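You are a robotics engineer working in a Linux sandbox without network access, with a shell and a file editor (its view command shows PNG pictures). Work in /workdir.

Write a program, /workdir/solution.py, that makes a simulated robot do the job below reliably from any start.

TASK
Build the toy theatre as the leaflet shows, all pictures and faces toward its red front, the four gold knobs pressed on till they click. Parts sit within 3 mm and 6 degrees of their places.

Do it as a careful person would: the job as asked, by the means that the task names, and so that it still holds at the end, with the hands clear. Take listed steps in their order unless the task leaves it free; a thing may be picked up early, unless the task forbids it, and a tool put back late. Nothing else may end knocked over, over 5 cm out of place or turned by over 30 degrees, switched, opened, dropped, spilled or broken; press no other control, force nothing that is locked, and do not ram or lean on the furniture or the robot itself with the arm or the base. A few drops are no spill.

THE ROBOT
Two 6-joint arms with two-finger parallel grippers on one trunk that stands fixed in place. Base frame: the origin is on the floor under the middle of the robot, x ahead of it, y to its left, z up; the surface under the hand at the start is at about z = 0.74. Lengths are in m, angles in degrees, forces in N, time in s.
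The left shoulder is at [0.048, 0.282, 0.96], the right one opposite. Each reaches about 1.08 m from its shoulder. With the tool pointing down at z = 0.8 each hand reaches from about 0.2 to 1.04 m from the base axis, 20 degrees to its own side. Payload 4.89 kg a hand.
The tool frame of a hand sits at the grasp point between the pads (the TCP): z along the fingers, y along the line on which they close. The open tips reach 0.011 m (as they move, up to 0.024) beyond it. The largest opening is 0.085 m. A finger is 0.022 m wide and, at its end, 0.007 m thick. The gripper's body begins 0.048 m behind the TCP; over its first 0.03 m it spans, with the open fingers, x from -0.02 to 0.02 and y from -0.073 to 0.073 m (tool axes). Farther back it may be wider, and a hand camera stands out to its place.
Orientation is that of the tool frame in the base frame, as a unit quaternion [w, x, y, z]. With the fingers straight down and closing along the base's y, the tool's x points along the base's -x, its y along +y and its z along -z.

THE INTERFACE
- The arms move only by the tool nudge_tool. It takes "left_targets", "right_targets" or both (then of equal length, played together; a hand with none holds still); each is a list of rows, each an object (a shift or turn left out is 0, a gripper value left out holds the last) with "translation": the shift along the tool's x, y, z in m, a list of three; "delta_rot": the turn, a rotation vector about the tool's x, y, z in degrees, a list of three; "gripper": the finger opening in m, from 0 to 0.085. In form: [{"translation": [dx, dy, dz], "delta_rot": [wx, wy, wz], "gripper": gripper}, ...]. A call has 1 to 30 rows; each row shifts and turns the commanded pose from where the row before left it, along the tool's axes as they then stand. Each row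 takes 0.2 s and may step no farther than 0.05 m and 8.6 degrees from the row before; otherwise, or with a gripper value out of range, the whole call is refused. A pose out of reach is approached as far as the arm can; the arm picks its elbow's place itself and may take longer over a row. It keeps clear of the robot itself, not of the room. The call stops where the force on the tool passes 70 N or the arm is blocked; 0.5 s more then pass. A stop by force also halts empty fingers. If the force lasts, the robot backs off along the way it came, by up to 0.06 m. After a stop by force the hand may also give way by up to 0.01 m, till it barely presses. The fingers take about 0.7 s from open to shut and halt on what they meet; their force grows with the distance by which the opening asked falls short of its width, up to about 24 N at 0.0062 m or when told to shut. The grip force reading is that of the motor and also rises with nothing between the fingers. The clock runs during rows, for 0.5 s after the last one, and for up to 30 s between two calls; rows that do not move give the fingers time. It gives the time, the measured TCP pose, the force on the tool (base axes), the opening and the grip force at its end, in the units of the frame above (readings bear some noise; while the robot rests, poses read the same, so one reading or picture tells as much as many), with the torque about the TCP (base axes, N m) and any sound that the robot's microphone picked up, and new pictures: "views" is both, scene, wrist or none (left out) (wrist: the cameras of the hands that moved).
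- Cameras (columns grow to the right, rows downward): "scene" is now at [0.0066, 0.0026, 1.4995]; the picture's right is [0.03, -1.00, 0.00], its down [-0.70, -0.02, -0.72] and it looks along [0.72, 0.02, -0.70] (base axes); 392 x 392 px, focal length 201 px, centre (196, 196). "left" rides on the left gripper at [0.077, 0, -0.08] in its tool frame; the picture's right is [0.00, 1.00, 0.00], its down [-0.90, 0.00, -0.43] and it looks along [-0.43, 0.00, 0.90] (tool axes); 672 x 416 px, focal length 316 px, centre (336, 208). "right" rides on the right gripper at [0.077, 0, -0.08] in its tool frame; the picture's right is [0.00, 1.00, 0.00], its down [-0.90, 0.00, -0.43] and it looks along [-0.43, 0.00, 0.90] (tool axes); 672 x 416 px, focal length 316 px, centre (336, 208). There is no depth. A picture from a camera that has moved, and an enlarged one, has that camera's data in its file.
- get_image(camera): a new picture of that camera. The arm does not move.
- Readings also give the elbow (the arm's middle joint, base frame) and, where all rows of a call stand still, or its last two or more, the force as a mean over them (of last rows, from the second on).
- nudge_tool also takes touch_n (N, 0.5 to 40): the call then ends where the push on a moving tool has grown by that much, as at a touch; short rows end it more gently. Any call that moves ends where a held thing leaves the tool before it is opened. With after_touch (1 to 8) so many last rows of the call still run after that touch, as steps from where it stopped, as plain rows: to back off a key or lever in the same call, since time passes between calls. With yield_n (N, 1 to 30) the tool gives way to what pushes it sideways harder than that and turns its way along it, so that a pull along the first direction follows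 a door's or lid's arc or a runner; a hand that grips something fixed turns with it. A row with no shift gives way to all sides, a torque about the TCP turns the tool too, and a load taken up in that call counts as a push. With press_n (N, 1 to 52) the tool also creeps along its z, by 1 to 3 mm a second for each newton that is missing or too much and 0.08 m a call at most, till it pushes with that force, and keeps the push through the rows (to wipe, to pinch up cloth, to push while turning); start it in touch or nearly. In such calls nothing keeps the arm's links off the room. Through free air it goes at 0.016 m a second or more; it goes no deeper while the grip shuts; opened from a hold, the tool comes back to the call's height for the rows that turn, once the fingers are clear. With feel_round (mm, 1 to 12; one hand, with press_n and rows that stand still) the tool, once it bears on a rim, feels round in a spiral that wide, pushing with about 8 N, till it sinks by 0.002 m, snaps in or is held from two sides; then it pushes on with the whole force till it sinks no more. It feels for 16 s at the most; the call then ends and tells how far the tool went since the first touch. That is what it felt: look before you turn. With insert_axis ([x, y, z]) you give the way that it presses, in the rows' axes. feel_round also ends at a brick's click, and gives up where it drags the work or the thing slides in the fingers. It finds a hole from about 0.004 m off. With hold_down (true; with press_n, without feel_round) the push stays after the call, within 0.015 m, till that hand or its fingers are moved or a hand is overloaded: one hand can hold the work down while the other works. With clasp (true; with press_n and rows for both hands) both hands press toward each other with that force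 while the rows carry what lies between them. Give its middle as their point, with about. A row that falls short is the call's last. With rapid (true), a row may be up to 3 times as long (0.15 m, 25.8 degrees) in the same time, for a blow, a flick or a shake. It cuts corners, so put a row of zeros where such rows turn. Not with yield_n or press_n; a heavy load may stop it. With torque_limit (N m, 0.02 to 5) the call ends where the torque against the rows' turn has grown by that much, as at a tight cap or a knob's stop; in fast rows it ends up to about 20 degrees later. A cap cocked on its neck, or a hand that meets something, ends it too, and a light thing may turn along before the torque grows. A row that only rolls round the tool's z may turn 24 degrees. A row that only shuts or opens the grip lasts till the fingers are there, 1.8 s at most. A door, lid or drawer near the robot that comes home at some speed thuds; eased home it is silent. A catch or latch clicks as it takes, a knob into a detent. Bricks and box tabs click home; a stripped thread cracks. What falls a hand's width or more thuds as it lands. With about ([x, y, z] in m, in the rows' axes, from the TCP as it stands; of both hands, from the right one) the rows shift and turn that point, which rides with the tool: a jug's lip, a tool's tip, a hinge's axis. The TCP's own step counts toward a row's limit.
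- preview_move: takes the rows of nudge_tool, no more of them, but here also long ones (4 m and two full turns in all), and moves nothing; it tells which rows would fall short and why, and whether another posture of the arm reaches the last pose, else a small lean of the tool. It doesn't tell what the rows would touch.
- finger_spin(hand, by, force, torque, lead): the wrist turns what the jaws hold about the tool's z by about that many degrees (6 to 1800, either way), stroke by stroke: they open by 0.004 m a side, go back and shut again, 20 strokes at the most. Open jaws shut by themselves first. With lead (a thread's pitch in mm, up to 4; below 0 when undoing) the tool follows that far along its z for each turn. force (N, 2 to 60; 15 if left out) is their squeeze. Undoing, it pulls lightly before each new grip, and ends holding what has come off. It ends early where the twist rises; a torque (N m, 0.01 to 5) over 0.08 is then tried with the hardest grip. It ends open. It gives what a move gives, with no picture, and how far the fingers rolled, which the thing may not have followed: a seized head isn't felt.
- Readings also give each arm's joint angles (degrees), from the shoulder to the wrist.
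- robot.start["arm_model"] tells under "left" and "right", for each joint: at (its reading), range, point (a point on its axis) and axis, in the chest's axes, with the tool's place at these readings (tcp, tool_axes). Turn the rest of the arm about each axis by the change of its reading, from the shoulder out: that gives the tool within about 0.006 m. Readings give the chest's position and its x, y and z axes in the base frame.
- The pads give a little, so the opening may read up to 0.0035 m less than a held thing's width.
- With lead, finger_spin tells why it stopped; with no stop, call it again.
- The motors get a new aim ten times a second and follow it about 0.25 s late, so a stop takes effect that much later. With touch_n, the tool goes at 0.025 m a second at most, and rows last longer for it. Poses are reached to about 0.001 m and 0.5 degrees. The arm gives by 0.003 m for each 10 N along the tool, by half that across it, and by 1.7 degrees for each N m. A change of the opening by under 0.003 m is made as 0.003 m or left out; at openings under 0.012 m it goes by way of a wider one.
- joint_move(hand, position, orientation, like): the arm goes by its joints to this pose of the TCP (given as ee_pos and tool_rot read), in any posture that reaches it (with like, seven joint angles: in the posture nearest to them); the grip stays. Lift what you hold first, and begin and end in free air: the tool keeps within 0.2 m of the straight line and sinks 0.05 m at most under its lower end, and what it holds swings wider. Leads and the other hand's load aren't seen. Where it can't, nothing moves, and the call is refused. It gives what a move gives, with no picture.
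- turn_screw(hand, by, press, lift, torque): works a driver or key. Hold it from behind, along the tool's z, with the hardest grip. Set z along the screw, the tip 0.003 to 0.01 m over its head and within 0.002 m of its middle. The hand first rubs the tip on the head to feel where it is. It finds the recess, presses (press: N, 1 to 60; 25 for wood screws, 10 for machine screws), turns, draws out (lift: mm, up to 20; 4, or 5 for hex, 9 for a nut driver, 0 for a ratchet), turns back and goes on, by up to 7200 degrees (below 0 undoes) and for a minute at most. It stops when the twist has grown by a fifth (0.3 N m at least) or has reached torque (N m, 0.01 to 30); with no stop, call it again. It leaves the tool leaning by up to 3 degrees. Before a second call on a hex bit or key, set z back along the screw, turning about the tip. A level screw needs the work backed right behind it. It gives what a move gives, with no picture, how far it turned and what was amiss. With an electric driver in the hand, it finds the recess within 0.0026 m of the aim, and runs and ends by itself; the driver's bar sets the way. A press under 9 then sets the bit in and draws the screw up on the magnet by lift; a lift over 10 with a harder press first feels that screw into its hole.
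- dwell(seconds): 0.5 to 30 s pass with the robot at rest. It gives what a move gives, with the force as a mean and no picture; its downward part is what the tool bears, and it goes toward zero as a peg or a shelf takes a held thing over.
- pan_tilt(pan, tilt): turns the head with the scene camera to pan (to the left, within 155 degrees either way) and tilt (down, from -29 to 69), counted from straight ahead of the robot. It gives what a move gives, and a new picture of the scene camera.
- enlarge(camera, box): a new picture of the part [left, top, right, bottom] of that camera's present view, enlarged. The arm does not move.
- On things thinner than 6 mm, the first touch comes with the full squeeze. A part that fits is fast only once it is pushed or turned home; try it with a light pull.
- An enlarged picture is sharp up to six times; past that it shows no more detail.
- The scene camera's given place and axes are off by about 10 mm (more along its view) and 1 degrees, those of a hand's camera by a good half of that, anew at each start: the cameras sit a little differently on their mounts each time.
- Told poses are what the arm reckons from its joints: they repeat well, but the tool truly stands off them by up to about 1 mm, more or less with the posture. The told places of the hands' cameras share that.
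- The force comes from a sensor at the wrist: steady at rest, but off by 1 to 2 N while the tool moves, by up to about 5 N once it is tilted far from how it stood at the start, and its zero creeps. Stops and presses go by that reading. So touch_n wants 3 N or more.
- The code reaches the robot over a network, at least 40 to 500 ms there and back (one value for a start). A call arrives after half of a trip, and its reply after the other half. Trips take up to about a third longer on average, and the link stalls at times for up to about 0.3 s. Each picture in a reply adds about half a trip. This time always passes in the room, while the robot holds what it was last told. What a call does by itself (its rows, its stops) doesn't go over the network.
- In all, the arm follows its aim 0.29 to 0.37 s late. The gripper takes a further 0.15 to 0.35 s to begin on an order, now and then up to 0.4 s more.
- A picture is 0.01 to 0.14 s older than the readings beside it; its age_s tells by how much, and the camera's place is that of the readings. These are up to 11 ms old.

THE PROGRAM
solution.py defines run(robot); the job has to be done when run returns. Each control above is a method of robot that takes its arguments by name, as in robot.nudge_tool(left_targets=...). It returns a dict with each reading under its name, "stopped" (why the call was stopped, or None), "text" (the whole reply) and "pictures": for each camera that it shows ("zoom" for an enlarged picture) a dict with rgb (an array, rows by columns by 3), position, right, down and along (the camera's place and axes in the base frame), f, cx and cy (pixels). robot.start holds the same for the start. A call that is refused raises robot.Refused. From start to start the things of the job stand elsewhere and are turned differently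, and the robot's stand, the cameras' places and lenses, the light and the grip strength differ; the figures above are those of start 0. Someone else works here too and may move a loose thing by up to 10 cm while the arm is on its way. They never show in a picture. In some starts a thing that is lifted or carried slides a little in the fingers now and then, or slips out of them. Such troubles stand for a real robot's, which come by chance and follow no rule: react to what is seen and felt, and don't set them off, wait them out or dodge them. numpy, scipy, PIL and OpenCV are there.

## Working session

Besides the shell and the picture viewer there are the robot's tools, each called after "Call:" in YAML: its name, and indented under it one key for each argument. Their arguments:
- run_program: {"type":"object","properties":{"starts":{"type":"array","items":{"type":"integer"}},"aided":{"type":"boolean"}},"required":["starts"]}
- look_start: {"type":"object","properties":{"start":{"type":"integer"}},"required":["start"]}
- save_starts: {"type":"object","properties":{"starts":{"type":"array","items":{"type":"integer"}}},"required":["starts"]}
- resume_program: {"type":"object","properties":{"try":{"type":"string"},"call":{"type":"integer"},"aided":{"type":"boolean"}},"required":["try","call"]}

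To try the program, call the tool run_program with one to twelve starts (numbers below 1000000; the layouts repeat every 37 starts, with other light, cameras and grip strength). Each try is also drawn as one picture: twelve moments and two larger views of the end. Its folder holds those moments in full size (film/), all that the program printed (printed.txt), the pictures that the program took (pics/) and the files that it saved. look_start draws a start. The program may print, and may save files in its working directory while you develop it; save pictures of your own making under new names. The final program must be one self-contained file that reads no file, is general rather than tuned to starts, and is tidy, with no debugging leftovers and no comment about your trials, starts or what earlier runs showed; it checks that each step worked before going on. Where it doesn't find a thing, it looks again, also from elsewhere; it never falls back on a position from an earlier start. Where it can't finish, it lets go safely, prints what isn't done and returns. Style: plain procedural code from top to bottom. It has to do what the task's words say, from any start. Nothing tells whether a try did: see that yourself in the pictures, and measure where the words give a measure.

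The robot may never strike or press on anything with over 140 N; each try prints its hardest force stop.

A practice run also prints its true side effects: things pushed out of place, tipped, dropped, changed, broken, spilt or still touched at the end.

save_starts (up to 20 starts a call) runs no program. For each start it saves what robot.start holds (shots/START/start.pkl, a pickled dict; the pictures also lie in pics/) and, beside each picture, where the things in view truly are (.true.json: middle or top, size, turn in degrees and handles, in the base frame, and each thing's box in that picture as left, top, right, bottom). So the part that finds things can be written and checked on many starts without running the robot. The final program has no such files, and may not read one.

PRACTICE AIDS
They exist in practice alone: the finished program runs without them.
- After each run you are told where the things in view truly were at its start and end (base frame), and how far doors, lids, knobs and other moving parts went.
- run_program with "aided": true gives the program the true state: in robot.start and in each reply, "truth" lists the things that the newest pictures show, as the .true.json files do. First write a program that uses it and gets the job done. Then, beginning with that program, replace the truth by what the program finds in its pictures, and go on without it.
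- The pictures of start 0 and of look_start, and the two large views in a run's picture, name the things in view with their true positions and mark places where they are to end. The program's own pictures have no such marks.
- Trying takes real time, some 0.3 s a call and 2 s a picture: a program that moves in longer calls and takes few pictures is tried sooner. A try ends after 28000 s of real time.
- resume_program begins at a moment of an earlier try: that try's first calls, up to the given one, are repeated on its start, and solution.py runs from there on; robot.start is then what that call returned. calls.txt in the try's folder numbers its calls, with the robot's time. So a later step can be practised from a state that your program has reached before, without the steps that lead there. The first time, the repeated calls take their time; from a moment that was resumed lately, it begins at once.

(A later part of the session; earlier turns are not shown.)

```bash
cd /workdir; cat src/d_survey.py src/e_plan.py
```

```text
# ---------------------------------------------------------------- looking over the table

SEARCHES = {
    "stage": {"angles": range(0, 180, 4), "flips": (0, 180), "spread": (6, 6, 0, 0, 0, 2)},
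    "leaflet": {"angles": range(-115, -64, 5), "spread": (8, 8, 0, 0, 0, 4), "count": 6},
    "left rack": {"angles": range(-180, 0, 4), "spread": (5, 5, 0, 0, 0, 2)},
    "right rack": {"angles": range(-180, 0, 4), "spread": (5, 5, 0, 0, 0, 2)},
    "gable": {"angles": range(0, 180, 3), "flips": (0, 180), "spread": (10, 3, 0, 0, 0, 1.5)},
    "back bar": {"angles": range(0, 180, 3), "spread": (10, 3, 0, 0, 0, 1.5)},
    **{name: {"spread": (4, 4, 0, 0, 0, 0)} for name in PEGS},
    **{f"knob {k}": {"spread": (3, 3, 0, 0, 0, 0), "count": 8} for k in (1, 2, 3, 4)},
}


def wake(robot):
    link.update(robot=robot, walls=[], heard="", table=shift(0.2, -0.7, TABLE) @ turn(z=-90))
    note(robot.start)
    for hand, state in hands.items():
        state.update(true=np.eye(4), white=np.ones(3, np.float32), load=None)
        state["view"] = view_of(hand, robot.start["pictures"][hand])
        state["mount"] = inverse(state["tool"]) @ state["view"]["told"]


def overview(wander=0.0):
    """Pictures of the whole table from above; both hands pass high over it side by side."""
    views = []
    for hand in hands:
        fingers(hand, 0)
        park(hand)
    for x, lean in ((0.42, 10), (0.60, 5), (0.78, 0)):
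        for hand, state in hands.items():
            aside = wander * chance.uniform(-1, 1, 3)
            travel(hand, shift(x + aside[0], 0.22 * state["side"] + aside[1], 1.10) @ turn(y=lean)
                   @ turn(z=600 * aside[2]) @ DOWN)
            views.append(photo(hand))
    for hand in hands:
        park(hand)
    return views


def balance_white(views):
    for hand, state in hands.items():
        pixels = np.concatenate([v["image"][::4, ::4].reshape(-1, 3) for v in views if v["hand"] == hand]).astype(np.float32)
        grey = pixels[(pixels.min(1) > 50) & (pixels.min(1) > 0.78 * pixels.max(1))]
        state["white"] = 1 / np.median(grey / grey.mean(1, keepdims=True), 0)


def find_standing(name, views):
    """Enters a thing that stands on the table, if the pictures show it well enough."""
    found = spot(name, views, **SEARCHES[name])
    if not found or found[0][1] < 0.62:
        return False
    if name in things:
        relocate(name, found[0][0])
    else:
        things[name] = {"pose": found[0][0]}
        for part, (x, y) in IN_RACK.get(name, {}).items():
            things[part] = {"pose": pose_of(name) @ mm(x, y, 6), "on": name}
    return True


def face_gable(views):
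    """Turns the gable's pose so that its front is the side on which the pictures show blue."""
    votes = 0
    for view, side in itertools.product(views, (-1, 1)):
        face = np.array([(x, 2 * side, z) for x in range(-60, 61, 6) for z in range(16, 38, 4)]) / 1000
        eye, points = view["camera"][:3, 3], carry(pose_of("gable"), face)
        rays = (points - eye) / length(points - eye)[:, None]
        depth = cast(eye, rays, bodies_but(view, None))[0]
        shown = in_frame(view, project(view, points)) & (np.abs(depth - length(points - eye)) < 0.001)
        label = lookup(develop(view)["labels"], project(view, points))
        squarely = np.maximum(-side * rays @ pose_of("gable")[:3, 1] - 0.1, 0)
        votes -= side * (squarely * shown) @ ((label == BLUE) * 2.0 - (label == WOOD))
    if votes < 0:
        things["gable"]["pose"] = pose_of("gable") @ turn(z=180)
    return abs(votes)


def survey():
    """Finds the table and all things on it, and calibrates both cameras on the way."""
    views = overview()
    balance_white(views)
    for attempt in range(3):
        found = spot("stage", views, **SEARCHES["stage"], among=1)
        if found and found[0][1] > 0.55:
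            break
        views += overview(0.04)
    else:
        raise RuntimeError("the stage was not found")
    things["stage"] = {"pose": found[0][0]}
    calibrate(views)
    link["table"] = find_table(views)
    things["other work"] = {"pose": link["table"]}
    link["walls"] = [inverse(link["table"])[axis] * -1 + [0, 0, 0, far] for axis, far in ((0, 0.02), (1, 0.72))]
    if not find_standing("leaflet", views):
        things["leaflet"] = {"pose": shift(pose_of("stage")[0, 3] + 0.1, pose_of("stage")[1, 3], TABLE) @ turn(z=-90)}
    for hand, state in hands.items():
        for bearing, slant in ((-30, 35), (60, 15), (-30, 5), (-120, 15)):
            pose = drawn_in(hand, view_from(middle_of("stage"), 0.33, bearing * state["side"], slant))
            if route(hand, pose):
                travel(hand, pose)
                views.append(photo(hand))
        park(hand)
    calibrate(views)
    link["views"] = views
    find_standing("leaflet", views)
    for attempt in range(3):
        missing = [name for name in SEARCHES if name not in things and not find_standing(name, views)]
        if not missing or attempt == 2:
            break
        views = overview(0.04)
    if "gable" in things:
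        face_gable(link["views"])
# ---------------------------------------------------------------- where parts go and how they are held

def seat(kind, x, y, z, depth, on=()):
    return {"kind": kind, "pose": mm(x, y, z), "depth": depth / 1000, "on": on}


FOOT = STAGE_TOP - SOCKET
SEATS = {
    **{name: seat(name, x, y, STAGE_TOP, PEG) for name, (x, y) in PEGS.items()},
    **{name: seat("curtain" if "curtain" in name else name, *SLOTS[name][:2], FOOT, SOCKET)
       for name in ("hill", "toadstool", "apple tree", "fir", "left curtain", "right curtain", "backdrop")},
    **{place + " post": seat("post", x, y, FOOT, SOCKET) for place, (x, y) in HOLES.items()},
    "back bar": seat("back bar", 0, 65, FOOT + 145, 18, ("back left post", "back right post")),
    "gable": seat("gable", 0, -65, FOOT + 145, 18, ("front left post", "front right post")),
    **{place + " knob": seat("knob", x, y, FOOT + 155, 8, (place + " post",)) for place, (x, y) in HOLES.items()},
}
ROUND = (*PEGS, "post", "knob")
EITHER_WAY = ("back bar",)

# Per kind: the width between the pads, how far the tips reach past the grip point, and grip points (x, z).
GRIPS = {
    **{name: (24, 9, [(0, 11)]) for name in PEGS},
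    "knob": (18, 7, [(0, 8)]),
    "post": (14, 15, [(0, 128), (0, 138)]),
    "toadstool": (4, 13, [(0, 42)]),
    "hill": (4, 13, [(0, 41), (-35, 39), (35, 39)]),
    "fir": (4, 15, [(0, 84)]),
    "apple tree": (4, 15, [(0, 92)]),
    "curtain": (4, 15, [(0, 117)]),
    "backdrop": (4, 15, [(0, 108), (-30, 108), (30, 108)]),
    "back bar": (22, 5, [(0, 6), (-25, 6), (25, 6)]),
    "gable": (4, 15, [(0, 35), (-20, 35), (20, 35)]),
}
LEANS = (0, 12, -12, 24, -24, 35, -35, 45, -45, 55, -55)


def sitter(label):
    return next((name for name in things if things[name].get("seat") == label), None)


def seat_pose(label):
    """Where a part belongs: on the stage as it stands, and over the pins that it goes on."""
    pose = pose_of("stage") @ SEATS[label]["pose"]
    pins = np.array([carry(pose_of(sitter(post)), np.array([0, 0, 0.16])) for post in SEATS[label]["on"] if sitter(post)])
    if len(pins) and len(pins) == len(SEATS[label]["on"]):
        pose[:2, 3] = pins.mean(0)[:2]
    if len(pins) == 2:
        pose[:3, :3] = turn(z=math.degrees(math.atan2(*(pins[1] - pins[0])[1::-1])))[:3, :3]
    return pose


def spins(kind, step=15):
    return range(0, 360, step) if kind in ROUND else (0, 180) if kind in EITHER_WAY else (0,)


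def openings(width):
    """To take a thing and to let it go."""
    return (width + 18) / 1000, max(width + 9, 14) / 1000


def ease(hand, tool, opening, rise, around):
    """How freely the hand can come down to this pose from so far above: 1 at best, below 0 not at all."""
    raised = shift(z=rise) @ tool
    spare = min(posture(hand, tool)[0], posture(hand, raised)[0])
    if spare < 0.006 or abs(posture(hand, tool)[1]) > 265:
        return -1.0
    near = {**around, "points": around["points"][around["points"][:, 2] > lowest(tool, opening) - 0.001]}
    room = clearance(hand, tool, opening, near, floor=TABLE - 0.02)
    if room > 0.002:
        room = min(room, clearance(hand, raised, opening, around))
    return min(room / 0.014, 1) - 0.3 * max(0, 1 - spare / 0.03) * (room > 0.002) if room > 0.002 else -1.0


def grasps(name):
    """Tool poses at the thing as it lies, by their cost: the closing line level, the tips off the table."""
    kind, pose = kind_of(name), pose_of(name)
    width, deep, points = GRIPS[kind]
    for (rank, (x, z)), lean in itertools.product(enumerate(points), LEANS):
        tools = []
        for spin in range(0, 360, 15 if kind in ROUND else 180):
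            tool = pose @ mm(x, 0, z) @ turn(z=spin) @ turn(y=lean) @ DOWN @ shift(z=deep / 1000 - fingertip(width / 1000))
            if abs(tool[2, 1]) < 0.1 and tool[2, 2] < -0.5:
                tools.append(shift(z=max(0, TABLE + 0.002 - lowest(tool, width / 1000))) @ tool)
        if tools:
            yield {"tools": tools, "width": width,
                   "cost": 0.08 * (rank > 0) + 0.25 * (lean / 45) ** 2 + 0.25 * (tilt(tools[0] @ DOWN) / 45) ** 2}


def rise_over(name, tool):
    top = carry(pose_of(name), shape_of(name)["corners"])[:, 2].max()
    return max(top + 0.03, TRAVEL_FLOOR) - lowest(tool, 0.02)


def plan_carry(name, goals, sides=tuple(hands)):
    """The best hand and grasp to take a thing to one of the goal poses, or None."""
    best = {"worth": -0.9}
    around = {hand: obstacles(hand, [name], parking(other(hand))) for hand in sides}
    for grasp in sorted(grasps(name), key=lambda g: g["cost"]):
        wide, narrow = openings(grasp["width"])
        for hand in sides:
            if 1 - grasp["cost"] <= best["worth"]:
                return best
            picks = [(ease(hand, tool, wide, rise_over(name, tool), around[hand])
                      - 0.0003 * abs(posture(hand, tool)[1]), k) for k, tool in enumerate(grasp["tools"])]
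            for worth, k in sorted(picks, reverse=True)[:1 if kind_of(name) in ROUND else None]:
                hold = inverse(grasp["tools"][k]) @ pose_of(name)
                for goal in goals if worth > -0.5 else ():
                    tool = goal @ inverse(hold)
                    there = ease(hand, tool, narrow, 0.045, around[hand])
                    total = min(worth, there - 0.0003 * abs(posture(hand, tool)[1])) + 0.1 * (worth + there - 2) - grasp["cost"]
                    if there > -0.5 and total > best["worth"]:
                        best = {"worth": total, "hand": hand, "name": name, "hold": hold, "goal": goal, "width": grasp["width"]}
    return best if "hand" in best else None


def plan_seat(label):
    """The best plan for any free part of the kind that goes there."""
    kind = SEATS[label]["kind"]
    goals = [seat_pose(label) @ turn(z=spin) for spin in spins(kind)]
    plans = [plan_carry(name, goals) for name in things if kind_of(name) == kind and not things[name].get("seat")]
    return max(filter(None, plans), key=lambda plan: plan["worth"], default=None)
```

```bash
cd /workdir; cat src/f_skills.py src/y_main.py src/z_debug.py
```

```text
# ---------------------------------------------------------------- measuring at the stage

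IN_HAND = (3, 0.8, 3, 0.6, 2.5, 0.5)
IN_SEAT = (0.8, 0.8, 3, 1.5, 1.5, 1)


def camera_doubts(views):
    """The first view is that of the working hand; the others are tied to it through the stage."""
    return [unknown((0.3, 0.3, 0.4, 0.05, 0.05, 0.05) if view is views[0] else (0.8, 0.8, 0.8, 0.15, 0.15, 0.15),
                    views=[view]) for view in views]


def supports(label):
    return [sitter(post) for post in SEATS[label]["on"]]


def measure(name, label, views, spread, pivot=np.eye(4)):
    """Fits the stage, the part and what it goes on to the pictures; returns the part's likeness."""
    pose, score = seek("stage", views, pose_of("stage"), (2, 2, 0, 0, 0, 0.7))
    if score < 0.5:
        raise RuntimeError("the stage is not where it was")
    relocate("stage", pose)
    unknowns = [unknown((2, 2, 0, 0, 0, 0.7), riders("stage")), *camera_doubts(views)]
    found = [matches(view, "stage", seek("stage", [view], pose, (0.7, 0.7, 0, 0, 0, 0.1))[0], 4) for view in views]
    for slack in (6, 2):
        solve(found, unknowns, slack)
    for post in supports(label):
        things[post]["pose"] = seek(post, views, pose_of(post), (0.2, 0.2, 0.1, 0.5, 0.5, 0))[0]
        unknowns.append(unknown((0.3, 0.3, 0.3, 0.5, 0.5, 0), [post]))
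    things[name]["pose"] = seek(name, views, pose_of(name), spread, pivot)[0]
    adjust(views, [name, "stage", *supports(label)], [unknown(spread, [name], pivot=pivot), *unknowns], (4, 3))
    return seen(name, views)


def watched(name):
    """The point that the second camera aims at and the size of its picture."""
    form = shape_of(name)
    return carry(pose_of(name), form["middle"] * 0.5), max(0.13, 1.7 * form["radius"])


def doubt(name, label, views):
    """How far off (mm) the part's foot may be once it is measured in these views."""
    sheets = [template(view, n, pose_of(n), 90) for view in views for n in (name, "stage", *supports(label))]
    found = [{**s, "pixels": project(s["view"], carry(pose_of(s["name"]), s["points"]))} for s in sheets if len(s["points"])]
    errors = solve(found, [unknown((3, 3, 3, 2, 2, 2), [name]), *camera_doubts([dict(v) for v in views]),
                           *camera_doubts(views)], 2, rounds=1)[0]
    half = shape_of(name)["corners"][:, 0].max() * 17.5 * (kind_of(name) not in ROUND)
    return length(errors * [1, 1, 0.5, 0.3, 0.3 + 0.5 * half, half])


def lookout(hand, name, label, avoid=()):
    """Brings the idle hand to where its camera shows best how the part stands to its seat."""
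    idle, (target, size) = other(hand), watched(name)
    fingers(idle, 0)
    here, around, own = hands[idle]["tool"], obstacles(idle), framing(hand, hands[hand]["tool"], target, 1.0)
    options = []
    for tool in [here, *[view_from(target, *way) for way in itertools.product((0.3, 0.4), range(0, 360, 30), (30, 52))]]:
        if (reaches(idle, tool, 0.01) and abs(posture(idle, tool)[1]) < 200 and lowest(tool, 0) > TRAVEL_FLOOR
                and all(length(tool[:3, 3] - used[:3, 3]) > 0.1 for used in avoid) and clearance(idle, tool, 0, around) > 0.025):
            view = framing(idle, tool, target, size)
            own["grippers"] = view["grippers"]
            options.append((doubt(name, label, [own, view]) * (0.8 if tool is here else 1), tool))
    for _, tool in sorted(options, key=lambda option: option[0])[:5]:
        if tool is here or route(idle, tool, 30):
            return tool is here or travel(idle, tool, make_way=False)


def both_views(hand, name):
    return [photo(hand), photo(other(hand), *watched(name))]


def misfit(name, label):
    """How a part stands to its seat: sideways and upward (mm, at its worst end), tilt and turn (degrees)."""
    off = inverse(seat_pose(label)) @ pose_of(name)
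    round_one, half = kind_of(name) in ROUND, shape_of(name)["corners"][:, 0].max()
    ends = carry(off, np.outer((-1, 1), (0 if round_one else half, 0, 0)))
    spin = abs(wrap(heading(off)))
    return (1000 * length(off[:2, 3]), 1000 * ends[:, 2].max(), tilt(off),
            0 if round_one else min(spin, 180 - spin) if name in EITHER_WAY else spin)


# ---------------------------------------------------------------- taking and placing

def look_at(hand, name):
    """Checks from close by that a thing is still there, and takes over its exact place."""
    view, rack = photo(hand), things[name].get("on") in IN_RACK
    if rack:
        spread = (1.5, 1.5, 0.3, 0.3 if kind_of(name) == "post" else 2, 0.3, 0.5)
    else:
        spread = (3, 3, 0, 0, 0, 0 if kind_of(name) in ROUND and tilt(pose_of(name)) < 10 else 1.5)
    level = inverse(shift(*pose_of(name)[:3, 3]) @ turn(z=heading(pose_of(name)))) @ pose_of(name)
    pose, score = seek(name, [view], pose_of(name), spread, inverse(level))
    if score < 0.5:
        raise RuntimeError(f"the {name} is not where it was")
    things[name]["pose"] = pose
    adjust([view], [name], [unknown(np.array(spread) / 2, [name], pivot=inverse(level))], (4, 3))


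def take_hold(plan):
    """Comes down on a thing and shuts the fingers on it."""
    hand, name, hold, width = (plan[key] for key in ("hand", "name", "hold", "width"))
    tool = pose_of(name) @ inverse(hold)
    fingers(hand, openings(width)[0])
    if ease(hand, tool, openings(width)[0], 0.05, obstacles(hand, [name])) < 0.9:
        park(other(hand))
    travel(hand, shift(z=rise_over(name, tool)) @ tool)
    before = pose_of(name)
    look_at(hand, name)
    if things[name].get("on") in IN_RACK:
        things[name]["pose"] = shift(*pose_of(name)[:3, 3]) @ turn(z=heading(pose_of(name)))
    if kind_of(name) in ROUND and tilt(before) < 10:
        things[name]["pose"] = shift(*pose_of(name)[:3, 3] - before[:3, 3]) @ before
    tool = pose_of(name) @ inverse(hold)
    settle(hand, shift(z=hands[hand]["tool"][2, 3] - tool[2, 3]) @ tool)
    if slide(hand, (0, 0, tool[2, 3] - hands[hand]["tool"][2, 3]), 0.005, touch_n=6):
        raise RuntimeError(f"the hand met something at the {name}")
    fingers(hand, 0)
    if not -0.0038 < hands[hand]["opening"] - width / 1000 < 0.003 or hands[hand]["opening"] < 0.0012:
        raise RuntimeError(f"the fingers missed the {name}")


def lift(hand, name):
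    hands[hand].update(load=name, hold=inverse(hands[hand]["tool"]) @ pose_of(name))
    things[name].update(on=None, seat=None)
    stopped = slide(hand, (0, 0, 0.02), 0.003) or slide(hand, (0, 0, 0.015), 0.008)
    if stopped:
        raise RuntimeError(stopped)


def let_go(hand, width):
    hands[hand]["load"] = None
    fingers(hand, openings(width)[1])


def measure_held(hand, name, label):
    state = hands[hand]
    pivot = inverse(state["hold"]) @ shift(z=0.012)
    score = measure(name, label, both_views(hand, name), IN_HAND, pivot)
    if score < 0.4:
        things[name]["pose"] = state["tool"] @ state["hold"]
        score = measure(name, label, both_views(hand, name), np.multiply(IN_HAND, (3, 1, 4, 1, 4, 1)), pivot)
    if score < 0.4:
        raise RuntimeError(f"the {name} is not seen in the hand")
    state["hold"] = inverse(state["tool"]) @ pose_of(name)


def line_up(hand, name, label, height, aside=(0, 0)):
    """Holds the part that high over its seat; returns how far it had to be moved sideways."""
    goal, hold = seat_pose(label), hands[hand]["hold"]
    off = inverse(goal) @ pose_of(name)
    spin = heading(off) if kind_of(name) in ROUND else 180 * (abs(heading(off)) > 90)
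    goal = goal @ mm(*aside) @ shift(z=height) @ turn(z=spin)
    moved = length((goal - pose_of(name))[:2, 3])
    settle(hand, goal @ inverse(hold), hold[:3, 3])
    return moved


def insert(plan, label):
    """Carries the held part over its seat, lines it up by both cameras and lowers it in."""
    hand, name, depth = plan["hand"], plan["name"], SEATS[label]["depth"]
    travel(hand, shift(z=depth + 0.015) @ plan["goal"] @ inverse(hands[hand]["hold"]))
    lookout(hand, name, label)
    measure_held(hand, name, label)
    for aside in ((0, 0), (0, 0), (1, 0), (0, 1), (-1, 0), (0, -1), (1, 1), (-1, -1), (1, -1), (-1, 1)):
        for _ in range(3):
            line_up(hand, name, label, depth + 0.003, aside)
            measure_held(hand, name, label)
            if line_up(hand, name, label, depth + 0.003, aside) < 0.0016:
                break
        stopped = slide(hand, (0, 0, seat_pose(label)[2, 3] - pose_of(name)[2, 3]), 0.001, touch_n=7)
        if stopped and "left the tool" in stopped:
            raise RuntimeError(stopped)
        measure_held(hand, name, label)
        if misfit(name, label)[1] < 1000 * depth - 3 or kind_of(name) == "knob":
            return
        slide(hand, (0, 0, depth + 0.004 + seat_pose(label)[2, 3] - pose_of(name)[2, 3]))
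    raise RuntimeError(f"the {name} did not go in")


def check_seated(hand, name, label):
    """Looks whether the part, now let go, sits in its place."""
    things[name].update(on="stage", pose=shift(z=seat_pose(label)[2, 3] - pose_of(name)[2, 3]) @ pose_of(name))
    score = measure(name, label, both_views(hand, name), IN_SEAT)
    aside, up, lean, spin = misfit(name, label)
    if score < 0.4 or aside > 2.5 or up > 2 or lean > 5 or spin > 5:
        raise RuntimeError(f"the {name} does not sit right")
    things[name]["seat"] = label


def press_knob(hand):
    link["heard"] = ""
    for push in (12, 12, 12):
        slide(hand, (0, 0, -0.012), 0.001, touch_n=push)
        if "click" in link["heard"]:
            return


def put_in(label):
    plan = plan_seat(label)
    if plan is None:
        raise RuntimeError(f"no way to bring the {label} to its place")
    hand, name = plan["hand"], plan["name"]
    take_hold(plan)
    lift(hand, name)
    insert(plan, label)
    if kind_of(name) == "knob":
        press_knob(hand)
    let_go(hand, plan["width"])
    slide(hand, (0, 0, 0.045), 0.006)
    check_seated(hand, name, label)
def run(robot):
    wake(robot)
    survey()
    for label in [label for label in SEATS if not sitter(label)]:
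        try:
            put_in(label)
        except RuntimeError as trouble:
            print(label, trouble)
            for hand in hands:
                if hands[hand]["load"]:
                    return
                if hands[hand]["tool"][2, 3] < 1.0:
                    fingers(hand, hands[hand]["opening"] + 0.01)
                    slide(hand, (0, 0, 0.06), 0.01)
import pickle, time, traceback, base64, zlib
_log=open("log.txt","w"); _n={"calls":0,"t":0,"pic":0,"depth":0}
def L(*a): _log.write(f"[{_n['calls']} {_n['t']:.0f}] "+" ".join(str(x) for x in a)+"\n"); _log.flush()
def _f(x,d=1): return np.round(np.array(x,float),d).tolist()
class _Robot:
    def __init__(s,r): s.r=r; s.start=r.start; s.Refused=r.Refused
    def __getattr__(s,k):
        def call(**kw):
            rep=getattr(s.r,k)(**kw); _n["calls"]+=1; _n["t"]=rep.get("time_s",_n["t"])
            for t in rep.get("truth",[]): _n.setdefault("truth",[]).append(t)
            heard=[l for l in rep["text"].splitlines() if "heard" in l]
            if rep.get("stopped") or heard:
                h="left" if "left_targets" in kw else "right"
                L("   stop:",(rep.get("stopped") or "")[:40],heard,_f(rep.get(h+"_ee_pos",0),4),_f(rep.get(h+"_contact_force",0)))
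            return rep
        return call
def _draw(view,names):
    im=view["image"].copy()
    for n in names:
        sh=template(view,n,pose_of(n),150)
        for q in project(view,carry(pose_of(n),sh["points"])):
            cv2.circle(im,(int(round(q[0]*16)),int(round(q[1]*16))),8,(0,255,255) if n==names[0] else (255,0,255),-1,cv2.LINE_8,4)
    return im
def _save(tag,views,names):
    global chance
    keep=chance; chance=np.random.default_rng(0)
    cv2.imwrite(f"o{_n['calls']:04d}_{tag.replace(' ','')}.jpg",np.hstack([_draw(v,names) for v in views])[:,:,::-1]); chance=keep
def _slim(v): return {**{k:v[k] for k in ("hand","told","camera","f","centre","image")},"grippers":[([k for k,g in gripper_shapes.items() if g is f][0]/1000,t) for f,t in v["grippers"]]}
def _state(): return {"things":{k:dict(v) for k,v in things.items()},"hands":{h:{k:v for k,v in s.items() if k!="view"} for h,s in hands.items()},"link":{k:v for k,v in link.items() if k not in("robot","views")}}
def _wrap(name,before=None,after=None):
    f=globals()[name]
    def g(*a,**k):
        c=before(*a,**k) if before else None
        try: r=f(*a,**k)
        except RuntimeError as e:
            if not getattr(e,"told",0): L("!!",name,e); e.told=1
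            raise
        if after: after(r,c,*a,**k)
        return r
    globals()[name]=g
def _m_before(name,label,views,spread,pivot=np.eye(4)):
    pickle.dump({**_state(),"views":[_slim(v) for v in views],"args":(name,label,spread,pivot)},open(f"m{_n['calls']:04d}.pkl","wb"))
    return pose_of(name),pose_of("stage")
def _m_after(r,c,name,label,views,spread,pivot=None):
    off=inverse(seat_pose(label))@pose_of(name); d=inverse(c[0])@pose_of(name); s=inverse(c[1])@pose_of("stage")
    L(f"  meas {r:.2f} off",_f(off[:3,3]*1000),_f(rotation_of(off@turn(z=-heading(off)*(kind_of(name) in ROUND)))),"chg",_f(d[:3,3]*1000),_f(rotation_of(d)),"stage",_f([*s[:2,3]*1000,heading(s)]))
    _save(name,views,[name,"stage",*supports(label)])
_wrap("measure",_m_before,_m_after)
_last={}
_wrap("photo",None,lambda r,c,*a,**k:_last.update(view=r))
def _l_after(r,c,hand,name):
    d=inverse(c)@pose_of(name); L(f"  look {seen(name,[_last['view']]):.2f}",_f(d[:3,3]*1000),_f(rotation_of(d))); _save("look"+name,[_last["view"]],[name])
_wrap("look_at",lambda h,n:pose_of(n),_l_after)
_wrap("take_hold",lambda p:L(" plan",p["name"],p["hand"],f"lean {tilt(p['hold']@DOWN):.0f} worth {p['worth']:.2f}"),lambda r,c,p:L("  grip",_f(hands[p["hand"]]["opening"]*1000),_f(hands[p["hand"]]["force"])))
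def _p_before(label):
    L("==",label); pickle.dump(_state(),open(f"s{_n['calls']:04d}.pkl","wb"))
_wrap("put_in",_p_before)
for _k in ("travel","insert","check_seated","lift"): _wrap(_k)
_run=run
def run(robot):
    if RESUME:
        S=pickle.loads(zlib.decompress(base64.b64decode(RESUME))); _n["calls"]=S["calls"]
        def _wake(r):
            things.update(S["things"]); link.update(S["link"],robot=r)
            for h in hands: hands[h].update(S["hands"][h],view={"f":316.3,"centre":np.array([335.5,207.5]),"image":np.zeros((416,672,3),np.uint8),"hand":h})
        globals().update(wake=_wake,survey=lambda:None)
        globals()["SEATS_ALL"]=dict(SEATS)
    try: _run(_Robot(robot))
    except Exception: L(traceback.format_exc()); print(traceback.format_exc()[-600:])
    L("end"); pickle.dump(_state(),open("end.pkl","wb"))
```

```bash
cd /workdir; ls runs; cat dev/lib.py; for s in 0 1 9; do echo "#### $s"; grep -E "==|!!|Traceback|Error|plan" runs/014_start$s/log.txt | cut -c1-110 | paste -sd'|' | sed 's/|\(\[[0-9 ]*\] ==\)/\n\1/g'; done
```

```text
002_start1
003_start0
004_start0
005_start0
006_start0
007_start1
008_start1
009_start1
010_start0
011_start0
012_start12
012_start16
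012_start2
012_start6
013_start0
013_start1
013_start12
013_start13
013_start14
013_start16
013_start18
013_start2
013_start3
013_start6
013_start7
013_start9
014_start0
014_start1
014_start13
014_start9
import pickle,sys,time,glob,os
os.environ.setdefault('OMP_NUM_THREADS','1')
for _f in sorted(glob.glob('/workdir/src/[a-y]_*.py')): exec(compile(open(_f).read(),_f,'exec'))
np.set_printoptions(precision=3,suppress=True,linewidth=170)
STARTS=[0,1,2,3,6,7,9,12,13,14,16,18]
def load(s):
    d=pickle.load(open(f'/workdir/runs/013_start{s}/data.pkl','rb'))
    things.clear()
    for h in hands.values(): h['true']=np.eye(4); h['white']=np.ones(3,np.float32)
    for v in d['views']: v['grippers']=[(gripper(o),t) for o,t in v['grippers']]
    return d['views'],d['truth']
PAL=np.array([[160,160,160],[230,170,80],[255,0,0],[255,120,200],[130,0,200],[0,80,255],[0,180,0],[0,0,0]],np.uint8)
def draw(view,names,sc=1,crop=None):
    im=cv2.resize(view['image'],None,fx=sc,fy=sc,interpolation=cv2.INTER_CUBIC); allp=[]
    for n in names:
        sh=template(view,n,pose_of(n),600)
        p=(project(view,carry(pose_of(n),sh['points']))+.5)*sc-.5; allp.append(p)
        for q,w in zip(p,sh['weight']):
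            cv2.circle(im,(int(round(q[0]*16)),int(round(q[1]*16))),10 if sc>1 else 4,(0,255,255) if w>.5 else (255,255,0),-1,cv2.LINE_8,4)
    if crop:
        c=np.concatenate(allp); c=(c.min(0)+c.max(0))/2 if len(c) else np.array([0,0])
        im=cv2.getRectSubPix(im,crop,(float(round(c[0]))+.5*(1-crop[0]%2),float(round(c[1]))+.5*(1-crop[1]%2)))
    return im
def sheet(ims,cols,f='/workdir/pics/m.png',sc=1):
    ims=list(ims); h=max(i.shape[0] for i in ims); w=max(i.shape[1] for i in ims)
    ims=[cv2.copyMakeBorder(i,0,h-i.shape[0],0,w-i.shape[1],0) for i in ims]
    while len(ims)%cols: ims.append(ims[0]*0)
    m=np.vstack([np.hstack(ims[i:i+cols]) for i in range(0,len(ims),cols)])
    if sc!=1: m=cv2.resize(m,None,fx=sc,fy=sc,interpolation=cv2.INTER_AREA)
    cv2.imwrite(f,m[:,:,::-1])
def loadcal(s):
    V,T=load(s); P,H=pickle.load(open('/workdir/dev/cal13.pkl','rb'))[s]
    for h in hands: hands[h]['true'],hands[h]['white']=H[h]
    for v in V: v['camera']=v['told']@hands[v['hand']]['true']
    things['stage']={'pose':P}
    return V,T
def offsets(m):
    "per matched point: local point, local 3D shift (mm, in the local xy plane or z) that explains the miss"
    v=m['view']; P=pose_of(m['name']); X=carry(P,m['points']); miss=((m['pixels']-project(v,X))*m['across']).sum(1)
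    g=np.stack([((project(v,X+1e-6*P[:3,k])-project(v,X))*m['across']).sum(1) for k in range(3)],1)*1e3
    return m['points']*1000,miss,g,m['weight']
NAMES={'toadstool flat':'toadstool','hill flat':'hill','fir tree flat':'fir','apple tree flat':'apple tree','castle backdrop':'backdrop','curtain flat':'curtain','theatre post':'post','star gable':'gable','back bar':'back bar','post knob':'knob','theatre stage':'stage'}
def kind_true(t):
    if t['name']=='peg doll': return {55:'queen',64:'wizard',52:'green doll'}[round(max(t['size'])*1000)]
    return NAMES.get(t['name'])
def from_truth(T):
    n={}
    for t in T:
        k=kind_true(t)
        if k is None or k=='stage': continue
        name=k
        if k in('curtain','post','knob'): n[k]=n.get(k,0)+1; name=f'{k} {n[k]}'
        things[name]={'pose':shift(*t['centre'])@turn(z=t['yaw'])@shift(*-SHAPES[k]['middle'])}
    things['left rack']={'pose':pose_of('hill')@mm(0,40,-6)}
    c=np.mean([pose_of(f'post {i}')[:3,3] for i in (1,2,3,4)],0)
    things['right rack']={'pose':shift(c[0],c[1],TABLE)@turn(z=heading(pose_of('post 1')))@mm(0,40,0)}
def ortho(V,z,x0=.2,x1=1.35,y0=-.75,y1=.75,res=.002):
    P=np.stack(np.meshgrid(np.arange(x1,x0,-res),np.arange(y1,y0,-res),[z],indexing='ij'),-1)[:,:,0]
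    acc=0;W=1e-6
    for v in V:
        p=project(v,P); w=in_frame(v,p)*(lookup(develop(v)['labels'],p)!=DARK)*((v['camera'][2,3]-z)/length(P-v['camera'][:3,3]))**12
        acc=acc+cv2.remap(v['image'],p.astype(np.float32),None,1)*w[...,None]; W=W+w
    return (acc/W[...,None]).astype(np.uint8)
#### 0
[36 57] == green doll|[36 57]  plan green doll right lean 0 worth 0.97
[61 103] == wizard|[61 103]  plan wizard right lean 12 worth 0.95
[85 136] == queen|[85 136]  plan queen right lean 0 worth 0.94
[108 171] == hill|[108 171]  plan hill left lean 0 worth 0.49
[176 244] == toadstool|[176 244]  plan toadstool left lean 12 worth 0.94
[199 275] == apple tree|[199 275]  plan apple tree left lean 0 worth 0.97
[236 317] == fir|[236 317]  plan fir left lean 0 worth 0.97
[261 348] == left curtain|[261 348]  plan curtain 1 right lean 0 worth 0.97
[284 382] == right curtain|[284 382]  plan curtain 2 right lean 0 worth 0.97
[307 413] == backdrop|[307 413]  plan backdrop left lean 0 worth 0.97|[313 422] !! take_hold the hand met something at the backdrop
[317 429] == back left post|[317 429]  plan post 1 right lean 12 worth 0.95|[343 470] !! check_seated the post 1 does not sit right
[345 474] == back right post|[345 474]  plan post 2 right lean 0 worth 0.98
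[369 504] == front left post|[369 504]  plan post 1 left lean 0 worth 0.72
[395 550] == front right post|[395 550]  plan post 4 right lean 0 worth 0.76
[418 591] == back bar|[418 591]  plan back bar right lean 0 worth 0.97|[428 610] Traceback (most recent call last):|    insert(plan, label)|KeyError: None
#### 1
[36 65] == green doll|[36 65]  plan green doll left lean 0 worth 0.98
[60 113] == wizard|[60 113]  plan wizard right lean 0 worth 0.99
[86 158] == queen|[86 158]  plan queen right lean 12 worth 0.96
[111 199] == hill|[111 199]  plan hill left lean 0 worth 0.50
[165 279] == toadstool|[165 279]  plan toadstool left lean 0 worth 0.56
[189 318] == apple tree|[189 318]  plan apple tree left lean 12 worth 0.93
[213 355] == fir|[213 355]  plan fir left lean 0 worth 0.97
[265 420] == left curtain|[265 420]  plan curtain 1 right lean 0 worth 0.97
[289 462] == right curtain|[289 462]  plan curtain 2 right lean 12 worth 0.93
[311 498] == backdrop|[311 498]  plan backdrop left lean 0 worth 0.97|[316 509] !! take_hold the hand met something at the backdrop
[320 516] == back left post|[320 516]  plan post 1 right lean 0 worth 0.98
[343 552] == back right post|[343 552]  plan post 2 right lean 24 worth 0.73
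[369 597] == front left post|[369 597]  plan post 3 right lean 0 worth 0.66
[392 635] == front right post|[392 635]  plan post 4 right lean 24 worth 0.45
[416 674] == back bar|[416 674]  plan back bar left lean 0 worth 0.53
[444 726] == gable|[444 726]  plan gable right lean 0 worth 0.97|[447 734] !! look_at the gable is not where it was
[451 742] == back left knob|[451 742]  plan knob 1 right lean 0 worth 0.75
[477 794] == back right knob|[477 794]  plan knob 4 left lean 24 worth 0.82|[487 820] !! travel stopped in row 10 (left hand): the held thing left the tool; the commanded pose is now the
#### 9
[36 63] == green doll|[36 63]  plan green doll left lean 12 worth 0.96
[63 118] == wizard|[63 118]  plan wizard left lean 0 worth 0.99
[87 155] == queen|[87 155]  plan queen right lean 0 worth 0.94
[112 197] == hill|[112 197]  plan hill left lean 0 worth 0.50
[137 240] == toadstool|[137 240]  plan toadstool left lean 12 worth 0.94
[161 276] == apple tree|[161 276]  plan apple tree left lean 0 worth 0.98
[186 311] == fir|[186 311]  plan fir left lean 0 worth 0.98
[210 346] == left curtain|[210 346]  plan curtain 1 right lean 0 worth 0.96
[235 388] == right curtain|[235 388]  plan curtain 2 right lean 0 worth 0.96
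[260 424] == backdrop|[260 424]  plan backdrop left lean 0 worth 0.98|[265 433] !! take_hold the hand met something at the backdrop
[269 440] == back left post|[269 440]  plan post 1 right lean 0 worth 0.99|[295 484] !! check_seated the post 1 does not sit right
[297 488] == back right post|[297 488]  plan post 1 right lean 0 worth 1.00
[321 521] == front left post|[321 521]  plan post 2 right lean 0 worth 0.71
[355 571] == front right post|[355 571]  plan post 3 right lean 0 worth 0.70
[380 616] == back bar|[380 616]  plan back bar right lean 0 worth 0.97|[390 641] Traceback (most recent call last):|    insert(plan, label)|KeyError: None
```

View /workdir/start0/pics/000_scene.png

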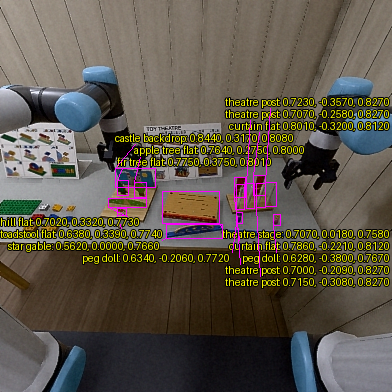

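```bash
cd /workdir; for s in 0 1 9; do echo "#### $s"; awk '/== hill/,/== toadstool/' runs/014_start$s/log.txt | cut -c1-150 | sed 's/stopped in row//; s/ stage.*//' | head -24; done; echo; awk '/== back bar/,/== back left knob/' runs/014_start1/log.txt | cut -c1-150; ls runs/014_start1/*.jpg | sed 's/.*\///' | paste -sd' '
```

```text
#### 0
[108 171] == hill
[108 171]  plan hill left lean 0 worth 0.49
[112 183]   look 0.97 [-0.6, -1.5, -0.0] [-0.5, -0.0, 0.2]
[116 189]   grip 4.0 [0.6, 0.7, 0.5]
[122 198]   meas 0.91 off [3.3, -0.2, 30.2] [-0.7, 0.3, 0.7] chg [2.0, -0.4, 1.4] [-0.8, 0.3, 0.6]
[126 201]   meas 0.83 off [0.1, -0.0, 16.9] [-0.4, 0.4, -0.3] chg [-0.3, -0.1, 0.2] [-0.3, 0.0, -0.2]
[129 205]    stop:  6 (left hand): the force  [] [0.7379, -0.0187, 0.8161] [0.2, -0.1, 0.9]
[131 205]   meas 0.86 off [0.4, 0.1, 15.8] [0.3, 0.3, 0.2] chg [-0.2, 0.0, 0.1] [0.1, 0.2, -0.0]
[135 207]   meas 0.81 off [-0.3, 0.2, 17.3] [0.3, -0.2, 0.1] chg [0.2, -0.3, -0.1] [-0.1, -0.1, -0.0]
[137 212]    stop:  15 (left hand): the force [] [0.7376, -0.0193, 0.8082] [0.2, -3.0, 0.9]
[139 212]   meas 0.82 off [-1.1, -1.2, 10.9] [-0.3, 4.8, 0.6] chg [-2.7, -0.2, 3.1] [0.2, 4.5, 0.5]
[144 216]   meas 0.79 off [2.3, -0.2, 17.1] [-0.5, 0.0, -0.3] chg [1.0, 0.1, -0.3] [-0.3, -0.3, -0.4]
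[146 219]    stop:  7 (left hand): the force  [] [0.7384, -0.0177, 0.8158] [0.3, 0.4, 0.7]
[148 219]   meas 0.85 off [1.2, 0.2, 15.6] [0.4, 0.2, 0.1] chg [-0.1, 0.1, 0.1] [0.3, 0.0, -0.1]
[152 222]   meas 0.78 off [0.2, 0.8, 17.3] [-0.2, -0.3, 0.1] chg [0.1, 0.1, -0.0] [-0.2, 0.1, -0.0]
[153 224]    stop:  7 (left hand): the force  [] [0.7397, -0.0167, 0.8158] [0.3, 0.4, 0.3]
[155 224]   meas 0.82 off [0.1, 0.8, 15.8] [-0.2, 0.3, 0.1] chg [-0.5, 0.0, 0.3] [-0.1, 0.3, -0.1]
[159 227]   meas 0.77 off [-0.8, -0.0, 16.7] [-0.1, 0.3, 0.2] chg [0.4, 0.0, -0.3] [0.0, 0.1, 0.1]
[160 229]    stop:  7 (left hand): the force  [] [0.7392, -0.0154, 0.8158] [0.1, 0.3, 0.5]
[162 229]   meas 0.81 off [-0.9, 0.4, 15.5] [0.0, 0.2, 0.0] chg [-0.0, 0.0, 0.1] [0.1, -0.1, -0.1]
[167 233]   meas 0.83 off [0.5, -0.6, 17.5] [-0.1, 0.2, 0.0] chg [-0.2, 0.0, 0.3] [-0.1, 0.0, 0.0]
[172 239]   meas 0.89 off [0.2, -0.9, 1.8] [-0.2, 0.3, 0.3] chg [-0.1, -0.0, -0.1] [-0.1, 0.1, 0.2]
[176 244]   meas 0.82 off [0.1, 0.1, 1.1] [3.1, 0.1, 0.1] chg [0.1, 1.1, 1.1] [3.3, -0.2, -0.2]
[176 244] == toadstool
#### 1
[111 199] == hill
[111 199]  plan hill left lean 0 worth 0.50
[115 214]   look 0.97 [0.7, -1.4, 0.0] [-0.6, 0.0, -0.0]
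[119 222]   grip 4.1 [1.4, -0.1, 0.3]
[126 237]   meas 0.89 off [-1.8, 0.9, 27.9] [0.1, -0.5, -0.3] chg [-1.2, -0.2, -0.5] [-0.2, -0.4, -0.3]
[129 240]   meas 0.91 off [-0.9, 0.3, 17.5] [0.2, 0.1, -0.2] chg [-0.2, 0.1, 0.4] [0.2, 0.1, 0.0]
[131 244]    stop:  10 (left hand): the force [] [0.8352, 0.0433, 0.814] [-0.4, 0.0, 0.5]
[133 244]   meas 0.91 off [0.2, 0.4, 12.5] [0.4, 0.1, -0.3] chg [0.2, -0.1, 0.6] [0.0, -0.0, -0.1]
[137 248]   meas 0.91 off [0.5, -0.3, 17.0] [-0.3, -0.1, 0.1] chg [0.1, 0.2, -0.3] [-0.2, -0.2, -0.1]
[138 252]    stop:  10 (left hand): the force [] [0.8356, 0.0429, 0.8146] [-0.2, 0.2, -0.1]
[140 252]   meas 0.85 off [-1.2, -1.2, 14.6] [-0.2, 1.9, 0.6] chg [-1.5, -0.6, 1.6] [0.1, 1.6, 0.5]
[145 256]   meas 0.91 off [2.2, 0.3, 16.2] [-0.1, -0.5, -0.3] chg [1.1, 0.2, -1.0] [-0.3, -0.5, -0.6]
[149 262]    stop:  9 (left hand): the force  [] [0.8352, 0.0435, 0.8148] [-0.2, 0.1, 0.6]
[151 262]   meas 0.91 off [0.8, 0.3, 13.0] [0.2, 0.1, -0.3] chg [0.3, -0.0, -0.0] [0.3, -0.0, 0.1]
[155 266]   meas 0.90 off [-0.0, 1.3, 16.6] [-0.1, -0.1, -0.4] chg [-0.1, -0.2, -0.3] [-0.3, -0.1, -0.0]
[161 274]   meas 0.92 off [-1.4, -0.1, 1.3] [0.2, 0.4, 0.2] chg [-1.9, 0.1, 1.1] [0.4, 0.4, 0.2]
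[165 279]   meas 0.85 off [-1.9, -0.5, 0.9] [-0.5, -0.0, 0.2] chg [-0.5, -0.2, 0.9] [-0.7, -0.4, 0.1]
[165 279] == toadstool
#### 9
[112 197] == hill
[112 197]  plan hill left lean 0 worth 0.50
[116 206]   look 0.93 [-0.5, 0.2, 0.0] [0.0, 0.0, -0.0]
[119 212]   grip 4.0 [-2.1, 0.3, 0.1]
[126 227]   meas 0.83 off [1.0, 1.4, 30.2] [0.9, 0.2, -0.3] chg [0.2, 2.0, 1.1] [0.6, 0.1, -0.2]
[130 230]   meas 0.90 off [0.4, 0.3, 16.8] [-0.0, 0.4, 0.1] chg [-0.1, 0.2, 0.3] [0.2, 0.1, 0.1]
[133 235]   meas 0.84 off [0.4, 0.2, 2.1] [-0.5, 0.7, -0.1] chg [-0.3, -0.5, 0.5] [-0.4, 0.5, -0.1]
[137 240]   meas 0.84 off [0.8, -0.1, 1.1] [-0.2, -0.3, -0.0] chg [0.4, -0.3, 1.1] [0.3, -1.0, 0.1]
[137 240] == toadstool

[416 674] == back bar
[416 674]  plan back bar left lean 0 worth 0.53
[421 690]   look 0.98 [-1.5, 0.6, 0.0] [0.0, 0.0, 0.0]
[424 697]   grip 21.9 [-0.7, 0.1, 0.6]
[431 710]   meas 0.90 off [0.1, 2.7, 32.1] [-0.3, 0.3, -0.1] chg [2.0, -0.1, -0.2] [-0.3, 0.0, 0.1] stage [1.0, -1.3, -0.3]
[435 713]   meas 0.88 off [-0.3, -0.5, 20.4] [-0.3, -0.2, -0.2] chg [-0.2, -0.1, -0.1] [-0.3, 0.0, 0.0] stage [0.1, 0.1, 0.1]
[440 721]   meas 0.88 off [0.1, 0.7, 0.5] [-0.8, -0.1, -0.0] chg [-0.1, -0.0, -0.2] [-0.6, 0.0, 0.0] stage [-0.3, -0.3, 0.0]
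[444 726]   meas 0.83 off [-0.5, 0.7, -5.4] [0.3, 0.2, -0.3] chg [-1.4, 0.5, -5.4] [1.1, 0.3, -0.1] stage [-0.7, 0.8, 0.1]
[444 726] == gable
[444 726]  plan gable right lean 0 worth 0.97
[447 734] !! look_at the gable is not where it was
[451 742] == back left knob
o0039_lookgreendoll.jpg o0050_greendoll.jpg o0053_greendoll.jpg o0056_greendoll.jpg o0060_greendoll.jpg o0063_lookwizard.jpg o0074_wizard.jpg o0078_wizard.jpg o0082_wizard.jpg o0086_wizard.jpg o0089_lookqueen.jpg o0098_queen.jpg o0101_queen.jpg o0107_queen.jpg o0111_queen.jpg o0115_lookhill.jpg o0126_hill.jpg o0129_hill.jpg o0133_hill.jpg o0137_hill.jpg o0140_hill.jpg o0145_hill.jpg o0151_hill.jpg o0155_hill.jpg o0161_hill.jpg o0165_hill.jpg o0168_looktoadstool.jpg o0178_toadstool.jpg o0181_toadstool.jpg o0185_toadstool.jpg o0189_toadstool.jpg o0192_lookappletree.jpg o0201_appletree.jpg o0205_appletree.jpg o0209_appletree.jpg o0213_appletree.jpg o0216_lookfir.jpg o0225_fir.jpg o0229_fir.jpg o0234_fir.jpg o0238_fir.jpg o0243_fir.jpg o0247_fir.jpg o0251_fir.jpg o0257_fir.jpg o0261_fir.jpg o0265_fir.jpg o0268_lookcurtain1.jpg o0279_curtain1.jpg o0282_curtain1.jpg o0285_curtain1.jpg o0289_curtain1.jpg o0292_lookcurtain2.jpg o0300_curtain2.jpg o0303_curtain2.jpg o0307_curtain2.jpg o0311_curtain2.jpg o0314_lookbackdrop.jpg o0323_lookpost1.jpg o0332_post1.jpg o0336_post1.jpg o0339_post1.jpg o0343_post1.jpg o0346_lookpost2.jpg o0356_post2.jpg o0359_post2.jpg o0365_post2.jpg o0369_post2.jpg o0372_lookpost3.jpg o0382_post3.jpg o0385_post3.jpg o0388_post3.jpg o0392_post3.jpg o0395_lookpost4.jpg o0406_post4.jpg o0409_post4.jpg o0412_post4.jpg o0416_post4.jpg o0421_lookbackbar.jpg o0431_backbar.jpg o0435_backbar.jpg o0440_backbar.jpg o0444_backbar.jpg o0455_lookknob1.jpg o0463_knob1.jpg o0466_knob1.jpg o0470_knob1.jpg o0477_knob1.jpg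 o0480_lookknob4.jpg
```

```bash
cd /workdir; python3 -c "
import cv2,numpy as np
ims=[cv2.imread(f) for f in ['runs/014_start0/o0131_hill.jpg','runs/014_start0/o0172_hill.jpg','runs/014_start1/o0444_backbar.jpg']]
cv2.imwrite('pics/m.png',np.vstack(ims))
"; ls runs/014_start1/pics | sed -n '1,400p' | grep -E "^(42|44)[0-9].*png" | paste -sd' '; head -3 runs/014_start1/calls.txt
```

```text
426_right.png 427_zoom.png 429_right.png 441_right.png
1 1.8 s nudge_tool
2 3.8 s nudge_tool
3 6.0 s nudge_tool
```

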